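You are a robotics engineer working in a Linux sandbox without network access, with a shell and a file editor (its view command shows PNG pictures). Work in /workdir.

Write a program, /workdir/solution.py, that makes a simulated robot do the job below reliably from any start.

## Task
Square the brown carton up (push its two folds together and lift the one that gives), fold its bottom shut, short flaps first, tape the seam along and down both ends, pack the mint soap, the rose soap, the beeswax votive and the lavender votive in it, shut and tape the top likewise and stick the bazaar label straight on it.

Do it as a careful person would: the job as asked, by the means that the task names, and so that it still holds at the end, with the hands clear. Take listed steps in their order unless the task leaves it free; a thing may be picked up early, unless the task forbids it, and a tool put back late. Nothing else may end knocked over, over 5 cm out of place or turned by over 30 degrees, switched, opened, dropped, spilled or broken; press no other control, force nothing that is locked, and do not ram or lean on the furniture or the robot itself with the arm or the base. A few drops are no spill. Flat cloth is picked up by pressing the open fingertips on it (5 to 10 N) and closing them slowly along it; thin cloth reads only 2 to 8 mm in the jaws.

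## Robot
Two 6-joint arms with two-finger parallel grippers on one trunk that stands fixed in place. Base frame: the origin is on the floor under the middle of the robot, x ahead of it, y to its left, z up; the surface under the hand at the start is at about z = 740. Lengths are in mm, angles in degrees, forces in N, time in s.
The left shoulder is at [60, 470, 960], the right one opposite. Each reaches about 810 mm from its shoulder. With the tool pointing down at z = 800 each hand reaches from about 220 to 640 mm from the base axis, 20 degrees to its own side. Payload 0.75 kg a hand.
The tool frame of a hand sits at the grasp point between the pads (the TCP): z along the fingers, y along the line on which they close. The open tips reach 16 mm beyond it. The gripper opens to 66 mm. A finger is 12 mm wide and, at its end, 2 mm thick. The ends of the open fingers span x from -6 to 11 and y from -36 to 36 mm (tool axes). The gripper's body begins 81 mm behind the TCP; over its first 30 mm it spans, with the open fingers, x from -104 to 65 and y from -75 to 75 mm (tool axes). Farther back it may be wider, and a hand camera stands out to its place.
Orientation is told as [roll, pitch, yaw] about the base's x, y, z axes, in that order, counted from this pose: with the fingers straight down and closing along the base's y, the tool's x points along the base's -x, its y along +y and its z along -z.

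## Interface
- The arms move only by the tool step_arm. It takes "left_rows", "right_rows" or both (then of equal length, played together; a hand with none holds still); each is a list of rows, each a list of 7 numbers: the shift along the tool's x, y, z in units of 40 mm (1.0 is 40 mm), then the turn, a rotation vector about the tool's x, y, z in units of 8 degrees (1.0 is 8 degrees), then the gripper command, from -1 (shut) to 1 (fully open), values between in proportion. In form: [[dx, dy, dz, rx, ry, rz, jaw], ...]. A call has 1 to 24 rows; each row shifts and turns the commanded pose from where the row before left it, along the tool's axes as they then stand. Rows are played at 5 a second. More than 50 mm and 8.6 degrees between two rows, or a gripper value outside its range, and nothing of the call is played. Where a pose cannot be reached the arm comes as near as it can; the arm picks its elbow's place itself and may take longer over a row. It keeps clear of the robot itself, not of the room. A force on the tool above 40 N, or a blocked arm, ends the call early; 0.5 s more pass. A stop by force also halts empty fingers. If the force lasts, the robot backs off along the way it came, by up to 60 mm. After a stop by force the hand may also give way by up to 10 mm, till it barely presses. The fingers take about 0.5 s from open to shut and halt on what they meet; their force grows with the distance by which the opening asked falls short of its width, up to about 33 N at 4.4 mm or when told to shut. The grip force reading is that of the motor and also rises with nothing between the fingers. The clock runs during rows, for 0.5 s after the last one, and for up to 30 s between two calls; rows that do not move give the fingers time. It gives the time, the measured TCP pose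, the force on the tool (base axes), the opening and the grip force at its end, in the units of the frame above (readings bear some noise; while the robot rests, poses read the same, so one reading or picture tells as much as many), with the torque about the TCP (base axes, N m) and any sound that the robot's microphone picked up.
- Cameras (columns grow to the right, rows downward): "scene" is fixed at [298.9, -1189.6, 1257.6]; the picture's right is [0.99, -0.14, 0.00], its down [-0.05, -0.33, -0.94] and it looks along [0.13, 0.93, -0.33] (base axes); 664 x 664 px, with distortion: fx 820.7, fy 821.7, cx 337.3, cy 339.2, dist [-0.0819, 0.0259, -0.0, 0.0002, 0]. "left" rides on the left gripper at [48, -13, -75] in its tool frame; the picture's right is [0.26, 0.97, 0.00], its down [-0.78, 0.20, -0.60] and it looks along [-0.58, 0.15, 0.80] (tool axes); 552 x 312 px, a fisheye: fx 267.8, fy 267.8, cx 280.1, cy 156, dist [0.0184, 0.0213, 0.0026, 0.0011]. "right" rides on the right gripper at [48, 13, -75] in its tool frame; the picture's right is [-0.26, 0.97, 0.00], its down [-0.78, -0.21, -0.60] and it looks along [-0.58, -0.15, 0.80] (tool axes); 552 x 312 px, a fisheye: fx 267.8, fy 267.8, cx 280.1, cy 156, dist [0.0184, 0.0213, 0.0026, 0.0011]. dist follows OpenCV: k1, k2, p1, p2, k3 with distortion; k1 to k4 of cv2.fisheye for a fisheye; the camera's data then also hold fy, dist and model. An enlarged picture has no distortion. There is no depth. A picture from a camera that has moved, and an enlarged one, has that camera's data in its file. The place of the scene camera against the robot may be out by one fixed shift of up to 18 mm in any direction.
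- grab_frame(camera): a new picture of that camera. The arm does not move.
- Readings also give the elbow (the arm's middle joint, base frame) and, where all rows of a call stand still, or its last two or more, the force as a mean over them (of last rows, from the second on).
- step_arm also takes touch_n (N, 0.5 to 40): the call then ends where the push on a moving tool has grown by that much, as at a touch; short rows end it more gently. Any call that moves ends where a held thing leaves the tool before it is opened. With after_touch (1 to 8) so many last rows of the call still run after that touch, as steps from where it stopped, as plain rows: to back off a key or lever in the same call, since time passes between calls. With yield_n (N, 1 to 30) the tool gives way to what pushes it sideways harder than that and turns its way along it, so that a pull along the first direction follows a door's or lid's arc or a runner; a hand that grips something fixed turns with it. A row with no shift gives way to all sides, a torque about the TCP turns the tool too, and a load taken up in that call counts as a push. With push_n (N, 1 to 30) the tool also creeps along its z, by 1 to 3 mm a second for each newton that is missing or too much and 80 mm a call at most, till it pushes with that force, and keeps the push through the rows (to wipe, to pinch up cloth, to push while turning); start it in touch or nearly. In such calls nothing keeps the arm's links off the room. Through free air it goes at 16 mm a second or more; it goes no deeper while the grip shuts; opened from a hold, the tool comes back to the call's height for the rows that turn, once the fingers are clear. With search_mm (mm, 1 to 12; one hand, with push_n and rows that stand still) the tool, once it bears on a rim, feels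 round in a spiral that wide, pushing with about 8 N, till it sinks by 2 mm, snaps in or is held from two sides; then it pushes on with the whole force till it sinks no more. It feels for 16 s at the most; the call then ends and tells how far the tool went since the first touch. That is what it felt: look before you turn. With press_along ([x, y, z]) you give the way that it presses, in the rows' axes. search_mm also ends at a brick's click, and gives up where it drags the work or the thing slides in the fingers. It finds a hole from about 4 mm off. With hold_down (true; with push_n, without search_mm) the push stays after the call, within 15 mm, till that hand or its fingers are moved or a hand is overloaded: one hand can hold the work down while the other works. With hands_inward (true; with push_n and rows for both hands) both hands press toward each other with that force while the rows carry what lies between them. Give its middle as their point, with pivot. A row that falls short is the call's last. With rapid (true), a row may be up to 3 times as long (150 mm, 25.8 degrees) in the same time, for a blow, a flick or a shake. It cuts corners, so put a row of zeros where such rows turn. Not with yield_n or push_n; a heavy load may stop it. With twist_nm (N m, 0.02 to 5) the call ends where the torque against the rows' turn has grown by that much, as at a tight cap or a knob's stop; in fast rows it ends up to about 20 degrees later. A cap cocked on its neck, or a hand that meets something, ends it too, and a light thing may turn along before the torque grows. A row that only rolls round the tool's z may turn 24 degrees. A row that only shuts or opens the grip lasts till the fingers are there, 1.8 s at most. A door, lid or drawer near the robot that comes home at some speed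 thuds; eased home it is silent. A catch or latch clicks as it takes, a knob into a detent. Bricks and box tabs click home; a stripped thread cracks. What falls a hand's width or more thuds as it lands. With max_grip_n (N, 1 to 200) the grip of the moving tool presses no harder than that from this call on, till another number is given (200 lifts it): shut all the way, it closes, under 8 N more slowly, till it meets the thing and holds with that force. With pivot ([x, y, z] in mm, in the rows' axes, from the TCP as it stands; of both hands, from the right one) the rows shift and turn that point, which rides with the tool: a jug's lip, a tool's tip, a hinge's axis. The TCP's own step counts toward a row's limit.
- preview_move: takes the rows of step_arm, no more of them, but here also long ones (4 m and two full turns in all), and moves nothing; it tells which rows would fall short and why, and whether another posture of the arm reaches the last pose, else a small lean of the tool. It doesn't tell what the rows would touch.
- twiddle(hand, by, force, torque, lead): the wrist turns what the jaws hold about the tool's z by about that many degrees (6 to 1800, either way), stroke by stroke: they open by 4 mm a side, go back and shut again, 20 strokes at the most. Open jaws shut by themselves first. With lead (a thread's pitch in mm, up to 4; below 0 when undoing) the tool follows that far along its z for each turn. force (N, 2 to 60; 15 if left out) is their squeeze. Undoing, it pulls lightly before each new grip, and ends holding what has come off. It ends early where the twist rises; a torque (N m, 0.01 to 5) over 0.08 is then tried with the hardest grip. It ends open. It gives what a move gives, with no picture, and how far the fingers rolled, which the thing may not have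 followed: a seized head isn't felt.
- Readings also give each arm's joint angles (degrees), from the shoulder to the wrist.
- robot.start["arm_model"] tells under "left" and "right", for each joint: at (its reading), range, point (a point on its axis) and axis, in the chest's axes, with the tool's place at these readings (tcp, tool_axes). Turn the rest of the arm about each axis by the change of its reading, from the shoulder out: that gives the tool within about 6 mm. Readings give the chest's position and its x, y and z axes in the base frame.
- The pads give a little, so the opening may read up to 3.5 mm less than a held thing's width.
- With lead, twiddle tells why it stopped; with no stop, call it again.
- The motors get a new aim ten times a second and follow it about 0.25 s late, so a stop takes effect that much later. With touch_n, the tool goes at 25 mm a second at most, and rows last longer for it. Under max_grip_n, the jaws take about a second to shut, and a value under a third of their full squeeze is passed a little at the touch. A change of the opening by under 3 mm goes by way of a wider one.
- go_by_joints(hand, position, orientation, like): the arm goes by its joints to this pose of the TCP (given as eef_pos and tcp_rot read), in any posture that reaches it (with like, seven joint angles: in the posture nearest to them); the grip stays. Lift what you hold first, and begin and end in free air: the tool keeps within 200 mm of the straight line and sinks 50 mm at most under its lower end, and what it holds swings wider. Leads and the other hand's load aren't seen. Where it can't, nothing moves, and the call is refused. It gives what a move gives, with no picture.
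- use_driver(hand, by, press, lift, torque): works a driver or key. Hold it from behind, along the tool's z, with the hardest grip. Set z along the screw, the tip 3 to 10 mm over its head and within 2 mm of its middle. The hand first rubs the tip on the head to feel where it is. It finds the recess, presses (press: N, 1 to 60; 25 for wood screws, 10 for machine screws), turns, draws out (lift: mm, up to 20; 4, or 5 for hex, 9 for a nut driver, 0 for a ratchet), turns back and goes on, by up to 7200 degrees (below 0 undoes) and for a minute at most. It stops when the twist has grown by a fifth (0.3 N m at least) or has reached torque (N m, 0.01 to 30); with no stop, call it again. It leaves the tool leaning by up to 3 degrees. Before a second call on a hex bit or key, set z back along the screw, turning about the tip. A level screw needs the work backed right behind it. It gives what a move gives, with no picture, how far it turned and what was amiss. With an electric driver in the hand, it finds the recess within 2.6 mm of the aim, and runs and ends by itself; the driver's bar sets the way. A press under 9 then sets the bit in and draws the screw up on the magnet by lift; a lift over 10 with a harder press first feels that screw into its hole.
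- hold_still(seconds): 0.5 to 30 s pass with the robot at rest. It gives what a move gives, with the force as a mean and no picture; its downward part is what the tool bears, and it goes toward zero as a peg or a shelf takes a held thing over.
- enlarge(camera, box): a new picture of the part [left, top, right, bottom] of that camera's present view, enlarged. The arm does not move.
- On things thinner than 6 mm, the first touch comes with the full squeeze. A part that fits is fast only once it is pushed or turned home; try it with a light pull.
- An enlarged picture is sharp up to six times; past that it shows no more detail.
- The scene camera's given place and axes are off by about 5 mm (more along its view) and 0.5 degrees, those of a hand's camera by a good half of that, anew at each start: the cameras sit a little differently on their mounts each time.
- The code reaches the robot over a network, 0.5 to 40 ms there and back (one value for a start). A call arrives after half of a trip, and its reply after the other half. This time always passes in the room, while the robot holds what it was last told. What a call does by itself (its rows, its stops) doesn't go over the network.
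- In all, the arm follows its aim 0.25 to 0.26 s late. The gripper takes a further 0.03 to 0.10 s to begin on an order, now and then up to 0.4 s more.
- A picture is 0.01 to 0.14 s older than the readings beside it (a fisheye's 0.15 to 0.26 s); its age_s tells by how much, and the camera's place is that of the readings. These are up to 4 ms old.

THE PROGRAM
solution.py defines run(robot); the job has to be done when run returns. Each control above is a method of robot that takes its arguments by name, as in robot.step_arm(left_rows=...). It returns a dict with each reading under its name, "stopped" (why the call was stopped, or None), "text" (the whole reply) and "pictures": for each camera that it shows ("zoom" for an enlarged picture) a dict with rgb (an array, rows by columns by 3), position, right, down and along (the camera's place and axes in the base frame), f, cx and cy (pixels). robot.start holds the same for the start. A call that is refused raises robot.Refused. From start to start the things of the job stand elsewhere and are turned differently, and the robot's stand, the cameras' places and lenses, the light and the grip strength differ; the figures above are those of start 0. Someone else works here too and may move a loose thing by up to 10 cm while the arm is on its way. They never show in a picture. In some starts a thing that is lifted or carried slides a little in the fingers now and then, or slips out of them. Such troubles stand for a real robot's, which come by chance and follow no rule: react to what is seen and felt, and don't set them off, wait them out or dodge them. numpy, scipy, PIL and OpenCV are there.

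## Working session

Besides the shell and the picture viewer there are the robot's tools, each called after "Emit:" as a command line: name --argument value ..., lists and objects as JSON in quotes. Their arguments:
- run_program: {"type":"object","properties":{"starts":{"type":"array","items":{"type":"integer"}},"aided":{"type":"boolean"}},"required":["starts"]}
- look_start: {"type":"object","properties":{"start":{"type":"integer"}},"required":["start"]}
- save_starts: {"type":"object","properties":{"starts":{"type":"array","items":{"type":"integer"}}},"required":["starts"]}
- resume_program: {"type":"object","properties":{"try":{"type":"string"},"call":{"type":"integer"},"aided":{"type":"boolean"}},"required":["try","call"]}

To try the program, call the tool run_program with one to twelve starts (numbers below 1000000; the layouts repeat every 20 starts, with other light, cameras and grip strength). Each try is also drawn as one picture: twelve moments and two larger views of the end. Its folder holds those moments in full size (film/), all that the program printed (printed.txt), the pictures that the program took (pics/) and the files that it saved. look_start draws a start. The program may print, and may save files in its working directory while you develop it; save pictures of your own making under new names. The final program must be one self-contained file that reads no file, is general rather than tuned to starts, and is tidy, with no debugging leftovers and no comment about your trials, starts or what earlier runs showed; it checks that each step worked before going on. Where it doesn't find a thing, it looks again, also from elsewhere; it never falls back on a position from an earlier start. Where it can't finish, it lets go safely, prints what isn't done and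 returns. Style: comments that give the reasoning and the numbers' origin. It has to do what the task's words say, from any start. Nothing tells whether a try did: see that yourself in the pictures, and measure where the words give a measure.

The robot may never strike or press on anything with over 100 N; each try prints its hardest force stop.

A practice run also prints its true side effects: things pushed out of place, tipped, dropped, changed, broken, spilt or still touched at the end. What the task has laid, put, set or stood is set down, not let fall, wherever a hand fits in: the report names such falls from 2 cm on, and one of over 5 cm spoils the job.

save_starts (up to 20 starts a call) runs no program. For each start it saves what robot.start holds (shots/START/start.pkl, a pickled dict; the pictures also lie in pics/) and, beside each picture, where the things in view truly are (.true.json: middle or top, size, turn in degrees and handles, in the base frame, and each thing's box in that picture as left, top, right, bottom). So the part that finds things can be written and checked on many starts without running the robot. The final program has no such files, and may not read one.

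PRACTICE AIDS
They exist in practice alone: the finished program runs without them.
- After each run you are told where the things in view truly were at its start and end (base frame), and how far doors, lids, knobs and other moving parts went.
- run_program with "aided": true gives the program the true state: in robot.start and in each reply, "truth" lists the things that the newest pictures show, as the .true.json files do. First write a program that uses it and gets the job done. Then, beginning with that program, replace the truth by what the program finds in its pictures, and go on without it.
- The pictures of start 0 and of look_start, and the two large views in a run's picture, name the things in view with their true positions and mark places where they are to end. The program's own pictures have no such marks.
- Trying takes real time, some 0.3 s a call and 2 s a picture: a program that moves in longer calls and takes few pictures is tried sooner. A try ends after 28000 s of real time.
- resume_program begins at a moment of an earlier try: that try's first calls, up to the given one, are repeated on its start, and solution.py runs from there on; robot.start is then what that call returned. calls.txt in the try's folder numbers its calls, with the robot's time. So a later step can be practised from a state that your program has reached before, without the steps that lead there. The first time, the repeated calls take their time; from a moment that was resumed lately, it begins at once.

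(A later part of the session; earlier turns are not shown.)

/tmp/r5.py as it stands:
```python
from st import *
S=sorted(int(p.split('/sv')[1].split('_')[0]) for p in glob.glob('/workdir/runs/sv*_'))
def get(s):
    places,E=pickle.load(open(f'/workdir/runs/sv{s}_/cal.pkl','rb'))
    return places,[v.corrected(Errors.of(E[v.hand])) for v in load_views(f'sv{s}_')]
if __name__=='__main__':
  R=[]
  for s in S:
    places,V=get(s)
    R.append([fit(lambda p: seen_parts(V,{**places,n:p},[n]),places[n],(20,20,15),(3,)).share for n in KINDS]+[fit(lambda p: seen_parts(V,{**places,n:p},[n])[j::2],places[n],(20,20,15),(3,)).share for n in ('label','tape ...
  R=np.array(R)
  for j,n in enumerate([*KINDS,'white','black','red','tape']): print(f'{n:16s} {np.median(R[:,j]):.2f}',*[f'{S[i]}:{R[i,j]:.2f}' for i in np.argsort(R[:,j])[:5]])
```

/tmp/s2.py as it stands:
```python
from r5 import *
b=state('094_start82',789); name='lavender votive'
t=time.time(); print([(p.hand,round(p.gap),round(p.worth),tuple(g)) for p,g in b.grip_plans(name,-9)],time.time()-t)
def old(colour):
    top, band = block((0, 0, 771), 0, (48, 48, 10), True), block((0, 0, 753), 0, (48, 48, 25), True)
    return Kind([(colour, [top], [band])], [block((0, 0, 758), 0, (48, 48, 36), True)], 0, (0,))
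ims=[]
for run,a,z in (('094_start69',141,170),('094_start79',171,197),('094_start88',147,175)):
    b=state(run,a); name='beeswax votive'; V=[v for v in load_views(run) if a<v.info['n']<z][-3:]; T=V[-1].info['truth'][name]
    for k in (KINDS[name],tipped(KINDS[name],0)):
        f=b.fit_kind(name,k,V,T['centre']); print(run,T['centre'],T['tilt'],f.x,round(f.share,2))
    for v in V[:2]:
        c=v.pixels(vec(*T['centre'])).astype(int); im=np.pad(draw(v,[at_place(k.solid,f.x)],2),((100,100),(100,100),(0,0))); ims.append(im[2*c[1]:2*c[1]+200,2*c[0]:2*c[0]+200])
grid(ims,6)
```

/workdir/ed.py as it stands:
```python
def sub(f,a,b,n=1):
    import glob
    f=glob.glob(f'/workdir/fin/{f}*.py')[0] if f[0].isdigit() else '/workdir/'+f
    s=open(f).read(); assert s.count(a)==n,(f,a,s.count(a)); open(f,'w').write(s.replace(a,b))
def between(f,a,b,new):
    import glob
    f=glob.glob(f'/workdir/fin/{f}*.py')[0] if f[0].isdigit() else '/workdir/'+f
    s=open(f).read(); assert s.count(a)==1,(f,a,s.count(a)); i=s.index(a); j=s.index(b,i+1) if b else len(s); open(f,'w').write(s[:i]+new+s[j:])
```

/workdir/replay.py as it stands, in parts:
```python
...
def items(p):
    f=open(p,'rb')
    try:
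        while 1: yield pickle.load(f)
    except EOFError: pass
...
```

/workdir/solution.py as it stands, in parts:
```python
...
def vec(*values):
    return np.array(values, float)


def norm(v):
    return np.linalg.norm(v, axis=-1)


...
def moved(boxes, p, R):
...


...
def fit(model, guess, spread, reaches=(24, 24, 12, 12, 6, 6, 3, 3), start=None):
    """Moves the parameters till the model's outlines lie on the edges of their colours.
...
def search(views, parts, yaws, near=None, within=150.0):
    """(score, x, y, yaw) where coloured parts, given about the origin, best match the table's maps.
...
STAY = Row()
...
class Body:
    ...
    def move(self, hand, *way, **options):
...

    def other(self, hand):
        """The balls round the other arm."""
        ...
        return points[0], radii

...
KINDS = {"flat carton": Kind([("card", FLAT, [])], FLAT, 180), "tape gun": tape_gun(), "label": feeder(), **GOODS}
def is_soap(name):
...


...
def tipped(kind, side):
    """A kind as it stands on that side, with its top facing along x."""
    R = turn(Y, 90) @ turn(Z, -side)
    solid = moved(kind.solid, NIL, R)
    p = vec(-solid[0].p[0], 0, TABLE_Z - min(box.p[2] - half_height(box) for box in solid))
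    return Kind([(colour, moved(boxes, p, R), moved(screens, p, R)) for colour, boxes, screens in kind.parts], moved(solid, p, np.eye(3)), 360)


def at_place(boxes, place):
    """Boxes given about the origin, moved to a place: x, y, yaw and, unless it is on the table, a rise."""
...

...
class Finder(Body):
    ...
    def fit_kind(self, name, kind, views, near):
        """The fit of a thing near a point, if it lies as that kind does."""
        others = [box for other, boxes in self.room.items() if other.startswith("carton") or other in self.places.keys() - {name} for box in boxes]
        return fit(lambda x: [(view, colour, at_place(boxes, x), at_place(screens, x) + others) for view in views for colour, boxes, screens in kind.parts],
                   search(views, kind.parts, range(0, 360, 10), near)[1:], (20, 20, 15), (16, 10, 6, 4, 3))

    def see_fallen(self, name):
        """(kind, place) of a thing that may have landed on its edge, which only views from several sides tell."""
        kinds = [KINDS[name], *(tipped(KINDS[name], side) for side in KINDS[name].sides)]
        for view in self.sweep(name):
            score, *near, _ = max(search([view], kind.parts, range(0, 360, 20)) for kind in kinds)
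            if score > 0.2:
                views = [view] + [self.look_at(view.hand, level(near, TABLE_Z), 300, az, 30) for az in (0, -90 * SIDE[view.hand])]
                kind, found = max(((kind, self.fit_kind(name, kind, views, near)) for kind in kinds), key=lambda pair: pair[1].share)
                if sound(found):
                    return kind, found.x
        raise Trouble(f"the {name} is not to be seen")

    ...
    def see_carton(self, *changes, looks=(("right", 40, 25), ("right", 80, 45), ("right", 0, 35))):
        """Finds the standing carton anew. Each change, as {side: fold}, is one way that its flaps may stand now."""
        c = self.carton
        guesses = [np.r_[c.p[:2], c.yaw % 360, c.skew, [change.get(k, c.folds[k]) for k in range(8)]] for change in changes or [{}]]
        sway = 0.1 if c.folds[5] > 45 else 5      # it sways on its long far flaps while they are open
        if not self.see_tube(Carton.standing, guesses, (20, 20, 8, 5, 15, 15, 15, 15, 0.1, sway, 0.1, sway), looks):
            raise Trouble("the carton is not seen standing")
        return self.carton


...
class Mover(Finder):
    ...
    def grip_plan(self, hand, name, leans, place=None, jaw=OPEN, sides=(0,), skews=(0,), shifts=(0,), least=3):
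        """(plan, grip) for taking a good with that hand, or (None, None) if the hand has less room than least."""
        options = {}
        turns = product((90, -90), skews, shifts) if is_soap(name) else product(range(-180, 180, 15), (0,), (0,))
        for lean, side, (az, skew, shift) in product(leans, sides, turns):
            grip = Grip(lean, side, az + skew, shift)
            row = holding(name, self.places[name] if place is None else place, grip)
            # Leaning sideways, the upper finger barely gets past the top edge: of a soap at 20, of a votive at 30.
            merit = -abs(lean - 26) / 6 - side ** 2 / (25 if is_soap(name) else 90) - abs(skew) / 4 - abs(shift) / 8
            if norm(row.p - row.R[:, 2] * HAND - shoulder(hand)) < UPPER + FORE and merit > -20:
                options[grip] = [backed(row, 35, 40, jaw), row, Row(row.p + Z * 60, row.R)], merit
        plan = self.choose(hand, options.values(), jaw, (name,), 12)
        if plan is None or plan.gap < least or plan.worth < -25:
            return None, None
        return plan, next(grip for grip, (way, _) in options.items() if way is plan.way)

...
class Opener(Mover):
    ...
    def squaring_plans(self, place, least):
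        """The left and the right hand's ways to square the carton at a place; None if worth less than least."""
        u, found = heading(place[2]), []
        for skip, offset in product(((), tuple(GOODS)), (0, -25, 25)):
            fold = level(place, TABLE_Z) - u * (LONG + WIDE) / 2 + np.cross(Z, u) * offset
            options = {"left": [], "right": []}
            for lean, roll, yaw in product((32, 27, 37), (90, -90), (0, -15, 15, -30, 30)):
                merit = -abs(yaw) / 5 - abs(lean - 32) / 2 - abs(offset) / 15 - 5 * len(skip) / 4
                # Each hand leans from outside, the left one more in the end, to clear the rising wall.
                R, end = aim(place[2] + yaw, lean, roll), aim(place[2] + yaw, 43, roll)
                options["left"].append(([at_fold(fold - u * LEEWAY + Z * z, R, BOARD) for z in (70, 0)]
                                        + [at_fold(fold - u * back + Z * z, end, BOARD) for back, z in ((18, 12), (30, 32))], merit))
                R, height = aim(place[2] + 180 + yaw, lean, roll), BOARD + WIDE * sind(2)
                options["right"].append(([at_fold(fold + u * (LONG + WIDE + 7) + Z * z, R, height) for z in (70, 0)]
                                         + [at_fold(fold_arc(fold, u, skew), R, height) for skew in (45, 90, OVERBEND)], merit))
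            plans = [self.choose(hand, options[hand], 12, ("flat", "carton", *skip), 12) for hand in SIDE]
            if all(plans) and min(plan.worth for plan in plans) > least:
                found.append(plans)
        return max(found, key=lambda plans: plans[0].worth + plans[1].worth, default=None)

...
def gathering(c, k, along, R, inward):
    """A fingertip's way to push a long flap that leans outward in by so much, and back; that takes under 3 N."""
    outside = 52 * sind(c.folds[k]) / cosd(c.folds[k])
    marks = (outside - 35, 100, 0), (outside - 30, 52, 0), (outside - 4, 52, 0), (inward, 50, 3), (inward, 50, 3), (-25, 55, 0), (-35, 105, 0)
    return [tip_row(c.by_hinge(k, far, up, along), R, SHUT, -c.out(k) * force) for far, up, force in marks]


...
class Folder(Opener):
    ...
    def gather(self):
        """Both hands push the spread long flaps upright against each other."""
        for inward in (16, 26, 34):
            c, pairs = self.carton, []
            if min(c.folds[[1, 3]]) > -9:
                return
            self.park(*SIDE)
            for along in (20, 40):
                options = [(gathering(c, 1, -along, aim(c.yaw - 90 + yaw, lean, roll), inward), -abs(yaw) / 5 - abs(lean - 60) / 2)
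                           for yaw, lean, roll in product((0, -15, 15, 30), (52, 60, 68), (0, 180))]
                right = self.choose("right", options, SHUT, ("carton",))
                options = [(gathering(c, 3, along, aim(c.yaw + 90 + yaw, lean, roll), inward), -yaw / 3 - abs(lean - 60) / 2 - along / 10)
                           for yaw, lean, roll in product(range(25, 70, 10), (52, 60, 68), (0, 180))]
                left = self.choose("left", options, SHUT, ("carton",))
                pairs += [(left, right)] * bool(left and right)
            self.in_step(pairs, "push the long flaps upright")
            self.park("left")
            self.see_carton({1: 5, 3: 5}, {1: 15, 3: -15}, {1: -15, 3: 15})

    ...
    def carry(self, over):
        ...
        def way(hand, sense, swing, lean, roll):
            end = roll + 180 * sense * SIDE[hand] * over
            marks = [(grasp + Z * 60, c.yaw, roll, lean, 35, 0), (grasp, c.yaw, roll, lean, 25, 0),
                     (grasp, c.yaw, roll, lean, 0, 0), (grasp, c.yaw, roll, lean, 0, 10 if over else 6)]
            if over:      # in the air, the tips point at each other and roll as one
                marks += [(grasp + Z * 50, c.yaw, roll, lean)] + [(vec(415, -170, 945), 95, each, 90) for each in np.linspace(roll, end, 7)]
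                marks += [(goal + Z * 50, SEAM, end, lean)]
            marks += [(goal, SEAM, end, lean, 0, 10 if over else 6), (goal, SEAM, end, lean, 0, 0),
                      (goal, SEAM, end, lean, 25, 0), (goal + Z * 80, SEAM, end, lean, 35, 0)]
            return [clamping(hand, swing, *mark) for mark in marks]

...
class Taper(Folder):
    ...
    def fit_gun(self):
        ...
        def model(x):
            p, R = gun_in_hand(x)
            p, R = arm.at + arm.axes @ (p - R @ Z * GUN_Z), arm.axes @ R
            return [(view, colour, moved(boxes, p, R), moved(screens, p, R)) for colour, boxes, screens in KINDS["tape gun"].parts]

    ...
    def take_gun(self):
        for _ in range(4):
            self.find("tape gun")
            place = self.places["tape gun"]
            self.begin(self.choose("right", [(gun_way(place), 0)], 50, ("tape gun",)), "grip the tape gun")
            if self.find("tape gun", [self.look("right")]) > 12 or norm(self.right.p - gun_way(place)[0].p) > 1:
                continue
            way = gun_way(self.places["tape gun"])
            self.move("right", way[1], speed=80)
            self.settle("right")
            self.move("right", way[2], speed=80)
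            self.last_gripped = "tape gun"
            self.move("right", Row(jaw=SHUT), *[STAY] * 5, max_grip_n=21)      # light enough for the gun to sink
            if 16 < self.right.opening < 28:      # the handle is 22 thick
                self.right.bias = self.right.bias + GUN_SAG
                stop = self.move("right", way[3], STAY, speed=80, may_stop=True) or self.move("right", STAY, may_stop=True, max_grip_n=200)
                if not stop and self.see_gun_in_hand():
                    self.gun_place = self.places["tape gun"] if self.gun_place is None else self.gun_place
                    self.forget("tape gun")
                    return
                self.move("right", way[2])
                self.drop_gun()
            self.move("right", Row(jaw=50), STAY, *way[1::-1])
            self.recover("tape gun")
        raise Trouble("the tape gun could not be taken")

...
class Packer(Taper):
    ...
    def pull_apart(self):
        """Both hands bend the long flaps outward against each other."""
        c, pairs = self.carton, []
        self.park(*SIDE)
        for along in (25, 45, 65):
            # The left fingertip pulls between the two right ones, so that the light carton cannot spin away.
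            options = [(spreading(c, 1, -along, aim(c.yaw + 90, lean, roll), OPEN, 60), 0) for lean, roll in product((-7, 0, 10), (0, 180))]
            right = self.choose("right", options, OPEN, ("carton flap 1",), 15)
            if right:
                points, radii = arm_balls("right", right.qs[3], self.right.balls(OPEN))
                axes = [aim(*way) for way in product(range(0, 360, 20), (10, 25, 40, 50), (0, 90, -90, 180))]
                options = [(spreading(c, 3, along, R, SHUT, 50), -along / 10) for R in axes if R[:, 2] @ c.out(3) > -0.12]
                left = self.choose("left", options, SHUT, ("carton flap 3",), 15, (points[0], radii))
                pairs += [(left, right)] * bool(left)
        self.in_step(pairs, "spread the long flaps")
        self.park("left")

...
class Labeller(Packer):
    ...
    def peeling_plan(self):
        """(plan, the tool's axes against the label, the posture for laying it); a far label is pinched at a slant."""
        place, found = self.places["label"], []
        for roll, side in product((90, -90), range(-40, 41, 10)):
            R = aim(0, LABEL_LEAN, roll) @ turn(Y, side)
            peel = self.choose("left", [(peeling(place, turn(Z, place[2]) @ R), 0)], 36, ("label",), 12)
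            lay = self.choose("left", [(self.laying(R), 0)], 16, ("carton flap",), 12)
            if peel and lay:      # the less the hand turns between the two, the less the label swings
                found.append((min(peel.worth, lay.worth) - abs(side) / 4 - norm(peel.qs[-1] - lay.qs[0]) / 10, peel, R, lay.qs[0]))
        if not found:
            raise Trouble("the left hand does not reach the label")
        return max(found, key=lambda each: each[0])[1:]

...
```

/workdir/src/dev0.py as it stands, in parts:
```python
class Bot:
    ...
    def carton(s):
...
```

```bash
cd /workdir; cat > /tmp/e1.py <<'E'
from ed import *
sub('06','''        others = [box for other, boxes in self.room.items() if other.startswith("carton") or other in self.places.keys() - {name} for box in boxes]
        return fit(lambda x: [(view, colour, at_place(boxes, x), at_place(screens, x) + others) for view in views for colour, boxes, screens in kind.parts],
                   search(views, kind.parts, range(0, 360, 10), near)[1:], (20, 20, 15), (16, 10, 6, 4, 3))
''','''        others = [box for other in self.places if other != name for box in self.room[other]]
        others += self.carton.boxes() if self.carton else []

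        def model(place):
            return [(view, colour, at_place(boxes, place), at_place(screens, place) + others)
                    for view in views for colour, boxes, screens in kind.parts]

        return fit(model, search(views, kind.parts, range(0, 360, 10), near)[1:], (20, 20, 15), (16, 10, 6, 4, 3))
''')
sub('06','''                kind, found = max(((kind, self.fit_kind(name, kind, views, near)) for kind in kinds), key=lambda pair: pair[1].share)
''','''                fits = [(kind, self.fit_kind(name, kind, views, near)) for kind in kinds]
                kind, found = max(fits, key=lambda pair: pair[1].share)
''')
sub('06','for k in range(8)]] for change in','for k in range(8)]]\n                   for change in')
sub('07','''        options = {}
        turns = product((90, -90), skews, shifts) if is_soap(name) else product(range(-180, 180, 15), (0,), (0, -8)[:1 + (least < -4)])
''','''        options, turns = {}, product((90, -90), skews, shifts)
        if not is_soap(name):      # a votive is gripped from any side, and short of its middle only as a last resort
            turns = product(range(-180, 180, 15), (0,), (0, -8) if least < -4 else (0,))
''')
sub('08','for back, z in ((18, 12), (30, 32))], merit))','for back, z in ((18, 12), (30, 32))],\n                                        merit))')
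sub('09','(outside - 4, 52, 0), (inward, 50, 3), (inward, 50, 3), (-25, 55, 0), (-35, 105, 0)','(outside - 4, 52, 0),\n             (inward, 50, 3), (inward, 50, 3), (-25, 55, 0), (-35, 105, 0)]')
sub('09','marks = (outside - 35, 100, 0)','marks = [(outside - 35, 100, 0)')
sub('09','inward), -abs(yaw) / 5 - abs(lean - 60) / 2)','inward),\n                            -abs(yaw) / 5 - abs(lean - 60) / 2)')
sub('09','inward), -yaw / 3 - abs(lean - 60)','inward),\n                            -yaw / 3 - abs(lean - 60)')
sub('09','c.yaw, roll, lean)] + [(vec(415','c.yaw, roll, lean)]\n                marks += [(vec(415')
sub('10','moved(screens, p, R)) for colour, boxes, screens in KINDS','moved(screens, p, R))\n                    for colour, boxes, screens in KINDS')
sub('10','stop = self.move("right", way[3], STAY, speed=80, may_stop=True) or self.move("right", STAY, may_stop=True, max_grip_n=200)','stop = (self.move("right", way[3], STAY, speed=80, may_stop=True)\n                        or self.move("right", STAY, may_stop=True, max_grip_n=200))')
sub('11','OPEN, 60), 0) for lean','OPEN, 60), 0)\n                       for lean')
sub('12','''                found.append((min(peel.worth, lay.worth) - abs(side) / 4 - norm(peel.qs[-1] - lay.qs[0]) / 10, peel, R, lay.qs[0]))''','''                worth = min(peel.worth, lay.worth) - abs(side) / 4 - norm(peel.qs[-1] - lay.qs[0]) / 10
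                found.append((worth, peel, R, lay.qs[0]))''')
E
PYTHONPATH=. python3 /tmp/e1.py; cat fin/*.py > solution.py; python3 -m py_compile solution.py; python3 -m pyflakes solution.py 2>&1 | head; (python3 dry.py 2 7 | cut -c1-160 & python3 dry.py 12 15 | cut -c1-160; wait); (cd /tmp; python3 s2.py | tail -4); cp -r fin fin_095
```

```text
python3.13: No module named pyflakes
2 23s sim 1074 MOVE bees | l:reach the left fold:2/-7 | l:bend a flap:-0/-8 | l:bend a flap:4/-15 | r:grip the tape gun:27/-9 | r:lay the tape gun down:46/-9 | 
7 16s sim 1059 l:bend a flap:-0/-8 | l:bend a flap:4/-15 | r:grip the tape gun:27/-6 | r:lay the tape gun down:46/-6 | MOVE mint | r:set the mint soap down:6/-9
12 25s sim 1090 l:grip the lavender votive:0/-11 | MOVE lave | l:bend a flap:-0/-8 | l:bend a flap:4/-15 | MOVE rose | MOVE lave | MOVE mint | r:set the mint so
15 24s sim 1054 r:drag the carton:24/-31 | MOVE mint | MOVE rose | l:bend a flap:-0/-8 | l:bend a flap:4/-15 | MOVE mint | r:set the mint soap down:6/-9 | r:set
094_start79 [331.0, 130.0, 763.0] 87 [330.9 123.4 273.8] 0.32
094_start79 [331.0, 130.0, 763.0] 87 [333.4 122.2 241.6] 0.62
094_start88 [354.0, 66.0, 763.0] 87 [352.4  67.6 268.6] 0.3
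094_start88 [354.0, 66.0, 763.0] 87 [354.7  66.1 243. ] 0.55
```

Emit:
run_program --starts '[120,121,122,123,124,125,126,127,128,129,130,131]'

```text
start 120: the program ran to its end; ended at 883 s after 481 calls; force stops 0; side effects: none; picture: runs/095_start120/film.png
truly, at the start (base frame, mm): brown carton middle [473.0, -105.0, 742.0], turned -97.0 degrees; mint soap middle [352.0, 87.0, 753.0], turned 80.0 degrees; brown carton inside top [429.0, -99.0, 818.0], turned -97.0 degrees; rose soap middle [454.0, 107.0, 753.0], turned 168.0 degrees; beeswax votive middle [385.0, 200.0, 758.0], turned 64.0 degrees; lavender votive middle [567.0, 69.0, 758.0], turned 111.0 degrees; bazaar label middle [561.0, 187.0, 815.0], turned -75.0 degrees; brown carton left bottom flap middle [393.0, -59.0, 748.0], turned to 0.0 degrees (shut 90.0, open 0.0); brown carton front bottom flap middle [385.0, -93.0, 742.0], turned to 0.0 degrees (shut 90.0, open 0.0); label feeder middle [586.0, 194.0, 777.0], turned -75.0 degrees; brown carton back bottom flap middle [366.0, -242.0, 751.0], turned to 0.0 degrees (shut 90.0, open 0.0); brown carton left wall middle [477.0, -70.0, 748.0], turned to 2.0 degrees (shut 90.0, open 0.0); brown carton right bottom flap middle [365.0, -277.0, 744.0], turned to -0.0 degrees (shut 90.0, open 0.0); brown carton back wall middle [454.0, -253.0, 751.0], turned to 178.0 degrees (shut 90.0, open 0.0); brown carton left top flap middle [562.0, -81.0, 748.0], turned to 0.0 degrees (shut 90.0, open 0.0); brown carton front top flap middle [561.0, -116.0, 742.0], turned to 0.0 degrees (shut 90.0, open 0.0)
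truly, at the end (base frame, mm): brown carton middle [338.0, -245.0, 866.0], turned -47.0 degrees; mint soap middle [352.0, 87.0, 753.0], turned 80.0 degrees; brown carton inside top [394.0, -193.0, 911.0], turned -47.0 degrees; rose soap middle [453.0, 128.0, 753.0], turned 169.0 degrees; beeswax votive middle [385.0, 200.0, 758.0], turned 64.0 degrees; lavender votive middle [567.0, 69.0, 758.0], turned 111.0 degrees; bazaar label middle [561.0, 187.0, 815.0], turned -75.0 degrees; brown carton back bottom flap middle [426.0, -171.0, 917.0], turned to 90.3 degrees (shut 90.0, open 0.0); brown carton back wall middle [454.0, -145.0, 866.0], turned to 92.6 degrees (shut 90.0, open 0.0); brown carton left bottom flap middle [345.0, -143.0, 913.0], turned to 90.2 degrees (shut 90.0, open 0.0); brown carton right bottom flap middle [447.0, -248.0, 913.0], turned to 90.1 degrees (shut 90.0, open 0.0); brown carton front bottom flap middle [366.0, -219.0, 917.0], turned to 90.3 degrees (shut 90.0, open 0.0); brown carton left wall middle [320.0, -113.0, 866.0], turned to 87.4 degrees (shut 90.0, open 0.0); brown carton right wall middle [472.0, -277.0, 866.0], turned to 87.4 degrees (shut 90.0, open 0.0); brown carton back top flap middle [454.0, -145.0, 778.0], turned to 0.3 degrees (shut 90.0, open 0.0); brown carton left top flap middle [320.0, -113.0, 782.0], turned to 0.0 degrees (shut 90.0, open 0.0)
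truly, parts that move: brown carton left bottom flap turns from 90 (shut) to 0 (open) degrees: 0 at the start, 0 to 167.5 on the way, 90.2 at the end; brown carton front bottom flap turns from 90 (shut) to 0 (open) degrees: 0 at the start, -1.5 to 90.3 on the way, 90.3 at the end; brown carton back bottom flap turns from 90 (shut) to 0 (open) degrees: 0 at the start, -2 to 90.3 on the way, 90.3 at the end; brown carton left wall turns from 90 (shut) to 0 (open) degrees: 2 at the start, 2 to 119.5 on the way, 87.4 at the end; brown carton right bottom flap turns from 90 (shut) to 0 (open) degrees: -0 at the start, -0 to 165.4 on the way, 90.1 at the end; brown carton back wall turns from 90 (shut) to 0 (open) degrees: 178 at the start, 60.5 to 178 on the way, 92.6 at the end; brown carton left top flap turns from 90 (shut) to 0 (open) degrees: 0 at the start, 0 to 0 on the way, 0 at the end; brown carton front top flap turns from 90 (shut) to 0 (open) degrees: 0 at the start, -0.3 to 2 on the way, 1.4 at the end
Stopped, because the left arm cannot reach [ 462. -106. 1059.] that way. Not done: shut and tape the bottom; turn the carton over; spread the top's long flaps; pack the mint soap; pack the rose soap; pack the beeswax votive; pack the lavender votive; fold the top's short flaps; shut and tape the top; lay the label on; press the label down; tidy up.
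The hands stay where they are, because the left arm cannot reach [ 462. -106. 1059.] that way.

start 121: the program ran to its end; ended at 1847 s after 1011 calls; force stops 0; side effects: none; picture: runs/095_start121/film.png
truly, at the start (base frame, mm): brown carton middle [381.0, -147.0, 742.0], turned -97.0 degrees; mint soap middle [339.0, 46.0, 753.0], turned 58.0 degrees; brown carton inside top [337.0, -141.0, 818.0], turned -97.0 degrees; rose soap middle [600.0, -125.0, 753.0], turned 38.0 degrees; beeswax votive middle [461.0, 15.0, 758.0], turned 168.0 degrees; lavender votive middle [427.0, 91.0, 758.0], turned 20.0 degrees; bazaar label middle [571.0, 117.0, 815.0], turned -86.0 degrees; brown carton back top flap middle [451.0, -307.0, 751.0], turned to 0.0 degrees (shut 90.0, open 0.0); brown carton back wall middle [363.0, -296.0, 751.0], turned to 178.0 degrees (shut 90.0, open 0.0); brown carton left bottom flap middle [301.0, -102.0, 748.0], turned to 0.0 degrees (shut 90.0, open 0.0); brown carton left wall middle [385.0, -112.0, 748.0], turned to 2.0 degrees (shut 90.0, open 0.0); brown carton front top flap middle [469.0, -158.0, 742.0], turned to 0.0 degrees (shut 90.0, open 0.0); red tape gun middle [463.0, -498.0, 769.0], turned 14.0 degrees; brown carton back bottom flap middle [274.0, -285.0, 751.0], turned to 0.0 degrees (shut 90.0, open 0.0); brown carton left top flap middle [470.0, -122.0, 748.0], turned to 0.0 degrees (shut 90.0, open 0.0); brown carton front bottom flap middle [293.0, -136.0, 742.0], turned to 0.0 degrees (shut 90.0, open 0.0)
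truly, at the end (base frame, mm): brown carton middle [459.0, -138.0, 792.0], turned -48.0 degrees; bazaar label middle [426.0, -170.0, 845.0], turned -138.0 degrees; brown carton back top flap middle [377.0, -219.0, 843.0], turned to 90.2 degrees (shut 90.0, open 0.0); brown carton right top flap middle [452.0, -247.0, 839.0], turned to 90.0 degrees (shut 90.0, open 0.0); brown carton back wall middle [348.0, -244.0, 792.0], turned to 92.0 degrees (shut 90.0, open 0.0); red tape gun middle [472.0, -497.0, 769.0], turned 15.0 degrees; brown carton right wall middle [478.0, -275.0, 792.0], turned to 88.0 degrees (shut 90.0, open 0.0); brown carton front top flap middle [431.0, -164.0, 843.0], turned to 90.3 degrees (shut 90.0, open 0.0); brown carton left top flap middle [355.0, -136.0, 839.0], turned to 90.0 degrees (shut 90.0, open 0.0); brown carton back bottom flap middle [377.0, -219.0, 742.0], turned to 90.0 degrees (shut 90.0, open 0.0); brown carton left wall middle [329.0, -108.0, 792.0], turned to 88.0 degrees (shut 90.0, open 0.0); brown carton front bottom flap middle [431.0, -164.0, 742.0], turned to 90.0 degrees (shut 90.0, open 0.0); label feeder middle [597.0, 119.0, 777.0], turned -86.0 degrees
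truly, parts that move: brown carton back top flap turns from 90 (shut) to 0 (open) degrees: 0 at the start, -51.5 to 90.4 on the way, 90.2 at the end; brown carton back wall turns from 90 (shut) to 0 (open) degrees: 178 at the start, 62.9 to 178 on the way, 92 at the end; brown carton left bottom flap turns from 90 (shut) to 0 (open) degrees: 0 at the start, 0 to 168.7 on the way, 89.7 at the end; brown carton left wall turns from 90 (shut) to 0 (open) degrees: 2 at the start, 2 to 117.1 on the way, 88 at the end; brown carton front top flap turns from 90 (shut) to 0 (open) degrees: 0 at the start, -36.9 to 90.4 on the way, 90.3 at the end; brown carton back bottom flap turns from 90 (shut) to 0 (open) degrees: 0 at the start, -13.4 to 90.4 on the way, 90 at the end; brown carton left top flap turns from 90 (shut) to 0 (open) degrees: 0 at the start, 0 to 165.8 on the way, 90 at the end; brown carton front bottom flap turns from 90 (shut) to 0 (open) degrees: 0 at the start, -1.5 to 90.4 on the way, 90 at the end
The carton is packed, taped and labelled.

start 122: the program ran to its end; ended at 1814 s after 997 calls; force stops 1, the hardest at 41 N; side effects: none; picture: runs/095_start122/film.png
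truly, at the start (base frame, mm): brown carton middle [487.0, -140.0, 742.0], turned -109.0 degrees; mint soap middle [350.0, 62.0, 753.0], turned 69.0 degrees; brown carton inside top [445.0, -126.0, 818.0], turned -109.0 degrees; rose soap middle [384.0, 198.0, 753.0], turned 153.0 degrees; beeswax votive middle [492.0, 93.0, 758.0], turned -67.0 degrees; lavender votive middle [605.0, 75.0, 758.0], turned 20.0 degrees; bazaar label middle [592.0, 201.0, 815.0], turned -86.0 degrees; brown carton left bottom flap middle [418.0, -80.0, 748.0], turned to 0.0 degrees (shut 90.0, open 0.0); brown carton back bottom flap middle [355.0, -254.0, 751.0], turned to 0.0 degrees (shut 90.0, open 0.0); brown carton front bottom flap middle [403.0, -112.0, 742.0], turned to 0.0 degrees (shut 90.0, open 0.0); brown carton right bottom flap middle [347.0, -288.0, 744.0], turned to -0.0 degrees (shut 90.0, open 0.0); label feeder middle [618.0, 203.0, 777.0], turned -86.0 degrees; brown carton left wall middle [498.0, -107.0, 748.0], turned to 2.0 degrees (shut 90.0, open 0.0); brown carton back wall middle [439.0, -282.0, 751.0], turned to 178.0 degrees (shut 90.0, open 0.0)
truly, at the end (base frame, mm): brown carton middle [454.0, -146.0, 792.0], turned -47.0 degrees; bazaar label middle [416.0, -181.0, 845.0], turned -137.0 degrees; brown carton back top flap middle [374.0, -230.0, 843.0], turned to 90.1 degrees (shut 90.0, open 0.0); brown carton right top flap middle [449.0, -256.0, 839.0], turned to 90.0 degrees (shut 90.0, open 0.0); brown carton back wall middle [346.0, -256.0, 792.0], turned to 92.6 degrees (shut 90.0, open 0.0); brown carton right wall middle [476.0, -283.0, 792.0], turned to 87.4 degrees (shut 90.0, open 0.0); brown carton front top flap middle [426.0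, -172.0, 843.0], turned to 90.3 degrees (shut 90.0, open 0.0); brown carton left top flap middle [351.0, -146.0, 839.0], turned to 90.0 degrees (shut 90.0, open 0.0); brown carton left wall middle [324.0, -119.0, 792.0], turned to 87.4 degrees (shut 90.0, open 0.0); brown carton front bottom flap middle [426.0, -172.0, 742.0], turned to 90.0 degrees (shut 90.0, open 0.0); red tape gun middle [612.0, -489.0, 769.0], turned 5.0 degrees; label feeder middle [618.0, 203.0, 777.0], turned -86.0 degrees; brown carton left bottom flap middle [351.0, -146.0, 745.0], turned to 89.7 degrees (shut 90.0, open 0.0)
truly, parts that move: brown carton left bottom flap turns from 90 (shut) to 0 (open) degrees: 0 at the start, 0 to 168.8 on the way, 89.7 at the end; brown carton back bottom flap turns from 90 (shut) to 0 (open) degrees: 0 at the start, -2.5 to 90.4 on the way, 90 at the end; brown carton front bottom flap turns from 90 (shut) to 0 (open) degrees: 0 at the start, -1.5 to 90.4 on the way, 90 at the end; brown carton right bottom flap turns from 90 (shut) to 0 (open) degrees: -0 at the start, -0 to 167.4 on the way, 89.7 at the end; brown carton left wall turns from 90 (shut) to 0 (open) degrees: 2 at the start, 2 to 118.9 on the way, 87.4 at the end; brown carton back wall turns from 90 (shut) to 0 (open) degrees: 178 at the start, 61.1 to 178 on the way, 92.6 at the end; brown carton back top flap turns from 90 (shut) to 0 (open) degrees: 0 at the start, -36.1 to 90.4 on the way, 90.1 at the end; brown carton left top flap turns from 90 (shut) to 0 (open) degrees: 0 at the start, 0 to 168.1 on the way, 90 at the end
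The carton is packed, taped and labelled.

start 123: the program ran to its end; ended at 1776 s after 948 calls; force stops 0; side effects: none; picture: runs/095_start123/film.png
truly, at the start (base frame, mm): brown carton middle [448.0, -230.0, 742.0], turned -56.0 degrees; mint soap middle [624.0, -140.0, 753.0], turned -44.0 degrees; brown carton inside top [411.0, -255.0, 818.0], turned -56.0 degrees; rose soap middle [412.0, 90.0, 753.0], turned 178.0 degrees; beeswax votive middle [340.0, 112.0, 758.0], turned -119.0 degrees; lavender votive middle [480.0, -2.0, 758.0], turned 153.0 degrees; bazaar label middle [629.0, 44.0, 815.0], turned -83.0 degrees; brown carton left bottom flap middle [358.0, -249.0, 748.0], turned to 0.0 degrees (shut 90.0, open 0.0); brown carton left wall middle [428.0, -201.0, 748.0], turned to 2.0 degrees (shut 90.0, open 0.0); brown carton front bottom flap middle [374.0, -280.0, 742.0], turned to 0.0 degrees (shut 90.0, open 0.0); brown carton left top flap middle [498.0, -154.0, 748.0], turned to 0.0 degrees (shut 90.0, open 0.0); brown carton front top flap middle [521.0, -180.0, 742.0], turned to 0.0 degrees (shut 90.0, open 0.0); brown carton back bottom flap middle [459.0, -404.0, 751.0], turned to 0.0 degrees (shut 90.0, open 0.0); brown carton back wall middle [532.0, -354.0, 751.0], turned to 178.0 degrees (shut 90.0, open 0.0); label feeder middle [655.0, 48.0, 777.0], turned -83.0 degrees; brown carton back top flap middle [605.0, -304.0, 751.0], turned to 0.0 degrees (shut 90.0, open 0.0)
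truly, at the end (base frame, mm): brown carton middle [453.0, -143.0, 792.0], turned -46.0 degrees; bazaar label middle [422.0, -179.0, 845.0], turned -136.0 degrees; brown carton back top flap middle [374.0, -227.0, 843.0], turned to 90.1 degrees (shut 90.0, open 0.0); brown carton right top flap middle [449.0, -253.0, 839.0], turned to 90.0 degrees (shut 90.0, open 0.0); brown carton back wall middle [346.0, -254.0, 792.0], turned to 92.6 degrees (shut 90.0, open 0.0); brown carton right wall middle [477.0, -279.0, 792.0], turned to 87.4 degrees (shut 90.0, open 0.0); brown carton front top flap middle [425.0, -169.0, 843.0], turned to 90.3 degrees (shut 90.0, open 0.0); brown carton left top flap middle [350.0, -144.0, 839.0], turned to 90.5 degrees (shut 90.0, open 0.0); brown carton left wall middle [322.0, -117.0, 792.0], turned to 87.4 degrees (shut 90.0, open 0.0); brown carton front bottom flap middle [425.0, -169.0, 742.0], turned to 90.0 degrees (shut 90.0, open 0.0); red tape gun middle [600.0, -585.0, 769.0], turned 11.0 degrees
truly, parts that move: brown carton left bottom flap turns from 90 (shut) to 0 (open) degrees: 0 at the start, 0 to 172 on the way, 89.7 at the end; brown carton left wall turns from 90 (shut) to 0 (open) degrees: 2 at the start, 2 to 116.6 on the way, 87.4 at the end; brown carton front bottom flap turns from 90 (shut) to 0 (open) degrees: 0 at the start, -1.5 to 90.4 on the way, 90 at the end; brown carton left top flap turns from 90 (shut) to 0 (open) degrees: 0 at the start, 0 to 172 on the way, 90.5 at the end; brown carton front top flap turns from 90 (shut) to 0 (open) degrees: 0 at the start, -38.6 to 90.3 on the way, 90.3 at the end; brown carton back bottom flap turns from 90 (shut) to 0 (open) degrees: 0 at the start, -2.9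 to 90.4 on the way, 90 at the end; brown carton back wall turns from 90 (shut) to 0 (open) degrees: 178 at the start, 63.4 to 178 on the way, 92.6 at the end; brown carton back top flap turns from 90 (shut) to 0 (open) degrees: 0 at the start, -50.9 to 90.4 on the way, 90.1 at the end
The carton is packed, taped and labelled.

start 124: the program ran to its end; ended at 1831 s after 986 calls; force stops 0; side effects: none; picture: runs/095_start124/film.png
truly, at the start (base frame, mm): brown carton middle [424.0, -181.0, 742.0], turned -81.0 degrees; mint soap middle [400.0, 5.0, 753.0], turned -169.0 degrees; brown carton inside top [379.0, -188.0, 818.0], turned -81.0 degrees; rose soap middle [498.0, 144.0, 753.0], turned 17.0 degrees; beeswax votive middle [362.0, 176.0, 758.0], turned 75.0 degrees; lavender votive middle [588.0, -55.0, 758.0], turned 166.0 degrees; bazaar label middle [591.0, 126.0, 815.0], turned -84.0 degrees; brown carton left bottom flap middle [334.0, -159.0, 748.0], turned to 0.0 degrees (shut 90.0, open 0.0); brown carton front bottom flap middle [336.0, -194.0, 742.0], turned to 0.0 degrees (shut 90.0, open 0.0); brown carton left wall middle [418.0, -146.0, 748.0], turned to 2.0 degrees (shut 90.0, open 0.0); brown carton back bottom flap middle [358.0, -342.0, 751.0], turned to 0.0 degrees (shut 90.0, open 0.0); brown carton back wall middle [446.0, -329.0, 751.0], turned to 178.0 degrees (shut 90.0, open 0.0); brown carton left top flap middle [502.0, -134.0, 748.0], turned to 0.0 degrees (shut 90.0, open 0.0); brown carton right bottom flap middle [367.0, -377.0, 744.0], turned to -0.0 degrees (shut 90.0, open 0.0); brown carton front top flap middle [511.0, -168.0, 742.0], turned to 0.0 degrees (shut 90.0, open 0.0);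 brown carton right wall middle [451.0, -364.0, 744.0], turned to 2.0 degrees (shut 90.0, open 0.0)
truly, at the end (base frame, mm): brown carton middle [479.0, -148.0, 792.0], turned -47.0 degrees; bazaar label middle [446.0, -181.0, 845.0], turned -136.0 degrees; brown carton back top flap middle [399.0, -232.0, 843.0], turned to 90.2 degrees (shut 90.0, open 0.0); brown carton back wall middle [371.0, -258.0, 792.0], turned to 92.5 degrees (shut 90.0, open 0.0); brown carton right top flap middle [474.0, -258.0, 839.0], turned to 90.0 degrees (shut 90.0, open 0.0); brown carton right wall middle [501.0, -285.0, 792.0], turned to 87.5 degrees (shut 90.0, open 0.0); brown carton front top flap middle [451.0, -175.0, 843.0], turned to 90.3 degrees (shut 90.0, open 0.0); brown carton left top flap middle [376.0, -148.0, 839.0], turned to 90.0 degrees (shut 90.0, open 0.0); brown carton back bottom flap middle [399.0, -232.0, 742.0], turned to 90.0 degrees (shut 90.0, open 0.0); red tape gun middle [565.0, -495.0, 769.0], turned 11.0 degrees; brown carton left wall middle [348.0, -122.0, 792.0], turned to 87.5 degrees (shut 90.0, open 0.0)
truly, parts that move: brown carton left bottom flap turns from 90 (shut) to 0 (open) degrees: 0 at the start, 0 to 170.5 on the way, 89.7 at the end; brown carton front bottom flap turns from 90 (shut) to 0 (open) degrees: 0 at the start, -1.5 to 90.3 on the way, 90 at the end; brown carton left wall turns from 90 (shut) to 0 (open) degrees: 2 at the start, 2 to 118.9 on the way, 87.5 at the end; brown carton back bottom flap turns from 90 (shut) to 0 (open) degrees: 0 at the start, -8 to 90.3 on the way, 90 at the end; brown carton back wall turns from 90 (shut) to 0 (open) degrees: 178 at the start, 61.1 to 178 on the way, 92.5 at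 the end; brown carton left top flap turns from 90 (shut) to 0 (open) degrees: 0 at the start, 0 to 168.7 on the way, 90 at the end; brown carton right bottom flap turns from 90 (shut) to 0 (open) degrees: -0 at the start, -0 to 167.1 on the way, 89.7 at the end; brown carton front top flap turns from 90 (shut) to 0 (open) degrees: 0 at the start, -33.1 to 90.4 on the way, 90.3 at the end
The carton is packed, taped and labelled.

start 125: the program ran to its end; ended at 2094 s after 1090 calls; force stops 1, the hardest at 40 N; side effects: none; picture: runs/095_start125/film.png
truly, at the start (base frame, mm): brown carton middle [430.0, -169.0, 742.0], turned -91.0 degrees; mint soap middle [305.0, 54.0, 753.0], turned 81.0 degrees; brown carton inside top [386.0, -168.0, 818.0], turned -91.0 degrees; rose soap middle [446.0, 185.0, 753.0], turned 91.0 degrees; beeswax votive middle [422.0, 37.0, 758.0], turned -78.0 degrees; lavender votive middle [557.0, -18.0, 758.0], turned 31.0 degrees; bazaar label middle [574.0, 112.0, 815.0], turned -99.0 degrees; brown carton front bottom flap middle [341.0, -167.0, 742.0], turned to 0.0 degrees (shut 90.0, open 0.0); brown carton back bottom flap middle [338.0, -317.0, 751.0], turned to 0.0 degrees (shut 90.0, open 0.0); brown carton left bottom flap middle [346.0, -132.0, 748.0], turned to 0.0 degrees (shut 90.0, open 0.0); brown carton back wall middle [426.0, -319.0, 751.0], turned to 178.0 degrees (shut 90.0, open 0.0); brown carton left wall middle [431.0, -134.0, 748.0], turned to 2.0 degrees (shut 90.0, open 0.0); brown carton right bottom flap middle [341.0, -352.0, 744.0], turned to -0.0 degrees (shut 90.0, open 0.0); brown carton right wall middle [426.0, -354.0, 744.0], turned to 2.0 degrees (shut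 90.0, open 0.0); brown carton left top flap middle [516.0, -136.0, 748.0], turned to 0.0 degrees (shut 90.0, open 0.0); brown carton front top flap middle [519.0, -172.0, 742.0], turned to 0.0 degrees (shut 90.0, open 0.0)
truly, at the end (base frame, mm): brown carton middle [455.0, -140.0, 792.0], turned -47.0 degrees; bazaar label middle [420.0, -175.0, 845.0], turned -137.0 degrees; brown carton back top flap middle [374.0, -223.0, 843.0], turned to 90.2 degrees (shut 90.0, open 0.0); brown carton right top flap middle [450.0, -249.0, 838.0], turned to 91.2 degrees (shut 90.0, open 0.0); brown carton back wall middle [346.0, -249.0, 792.0], turned to 91.9 degrees (shut 90.0, open 0.0); brown carton right wall middle [477.0, -276.0, 792.0], turned to 88.1 degrees (shut 90.0, open 0.0); brown carton front top flap middle [427.0, -166.0, 843.0], turned to 90.3 degrees (shut 90.0, open 0.0); brown carton left top flap middle [351.0, -140.0, 839.0], turned to 90.0 degrees (shut 90.0, open 0.0); brown carton back bottom flap middle [374.0, -223.0, 742.0], turned to 90.0 degrees (shut 90.0, open 0.0); red tape gun middle [555.0, -499.0, 769.0], turned 12.0 degrees; brown carton left wall middle [324.0, -113.0, 792.0], turned to 88.1 degrees (shut 90.0, open 0.0); label feeder middle [599.0, 108.0, 777.0], turned -99.0 degrees
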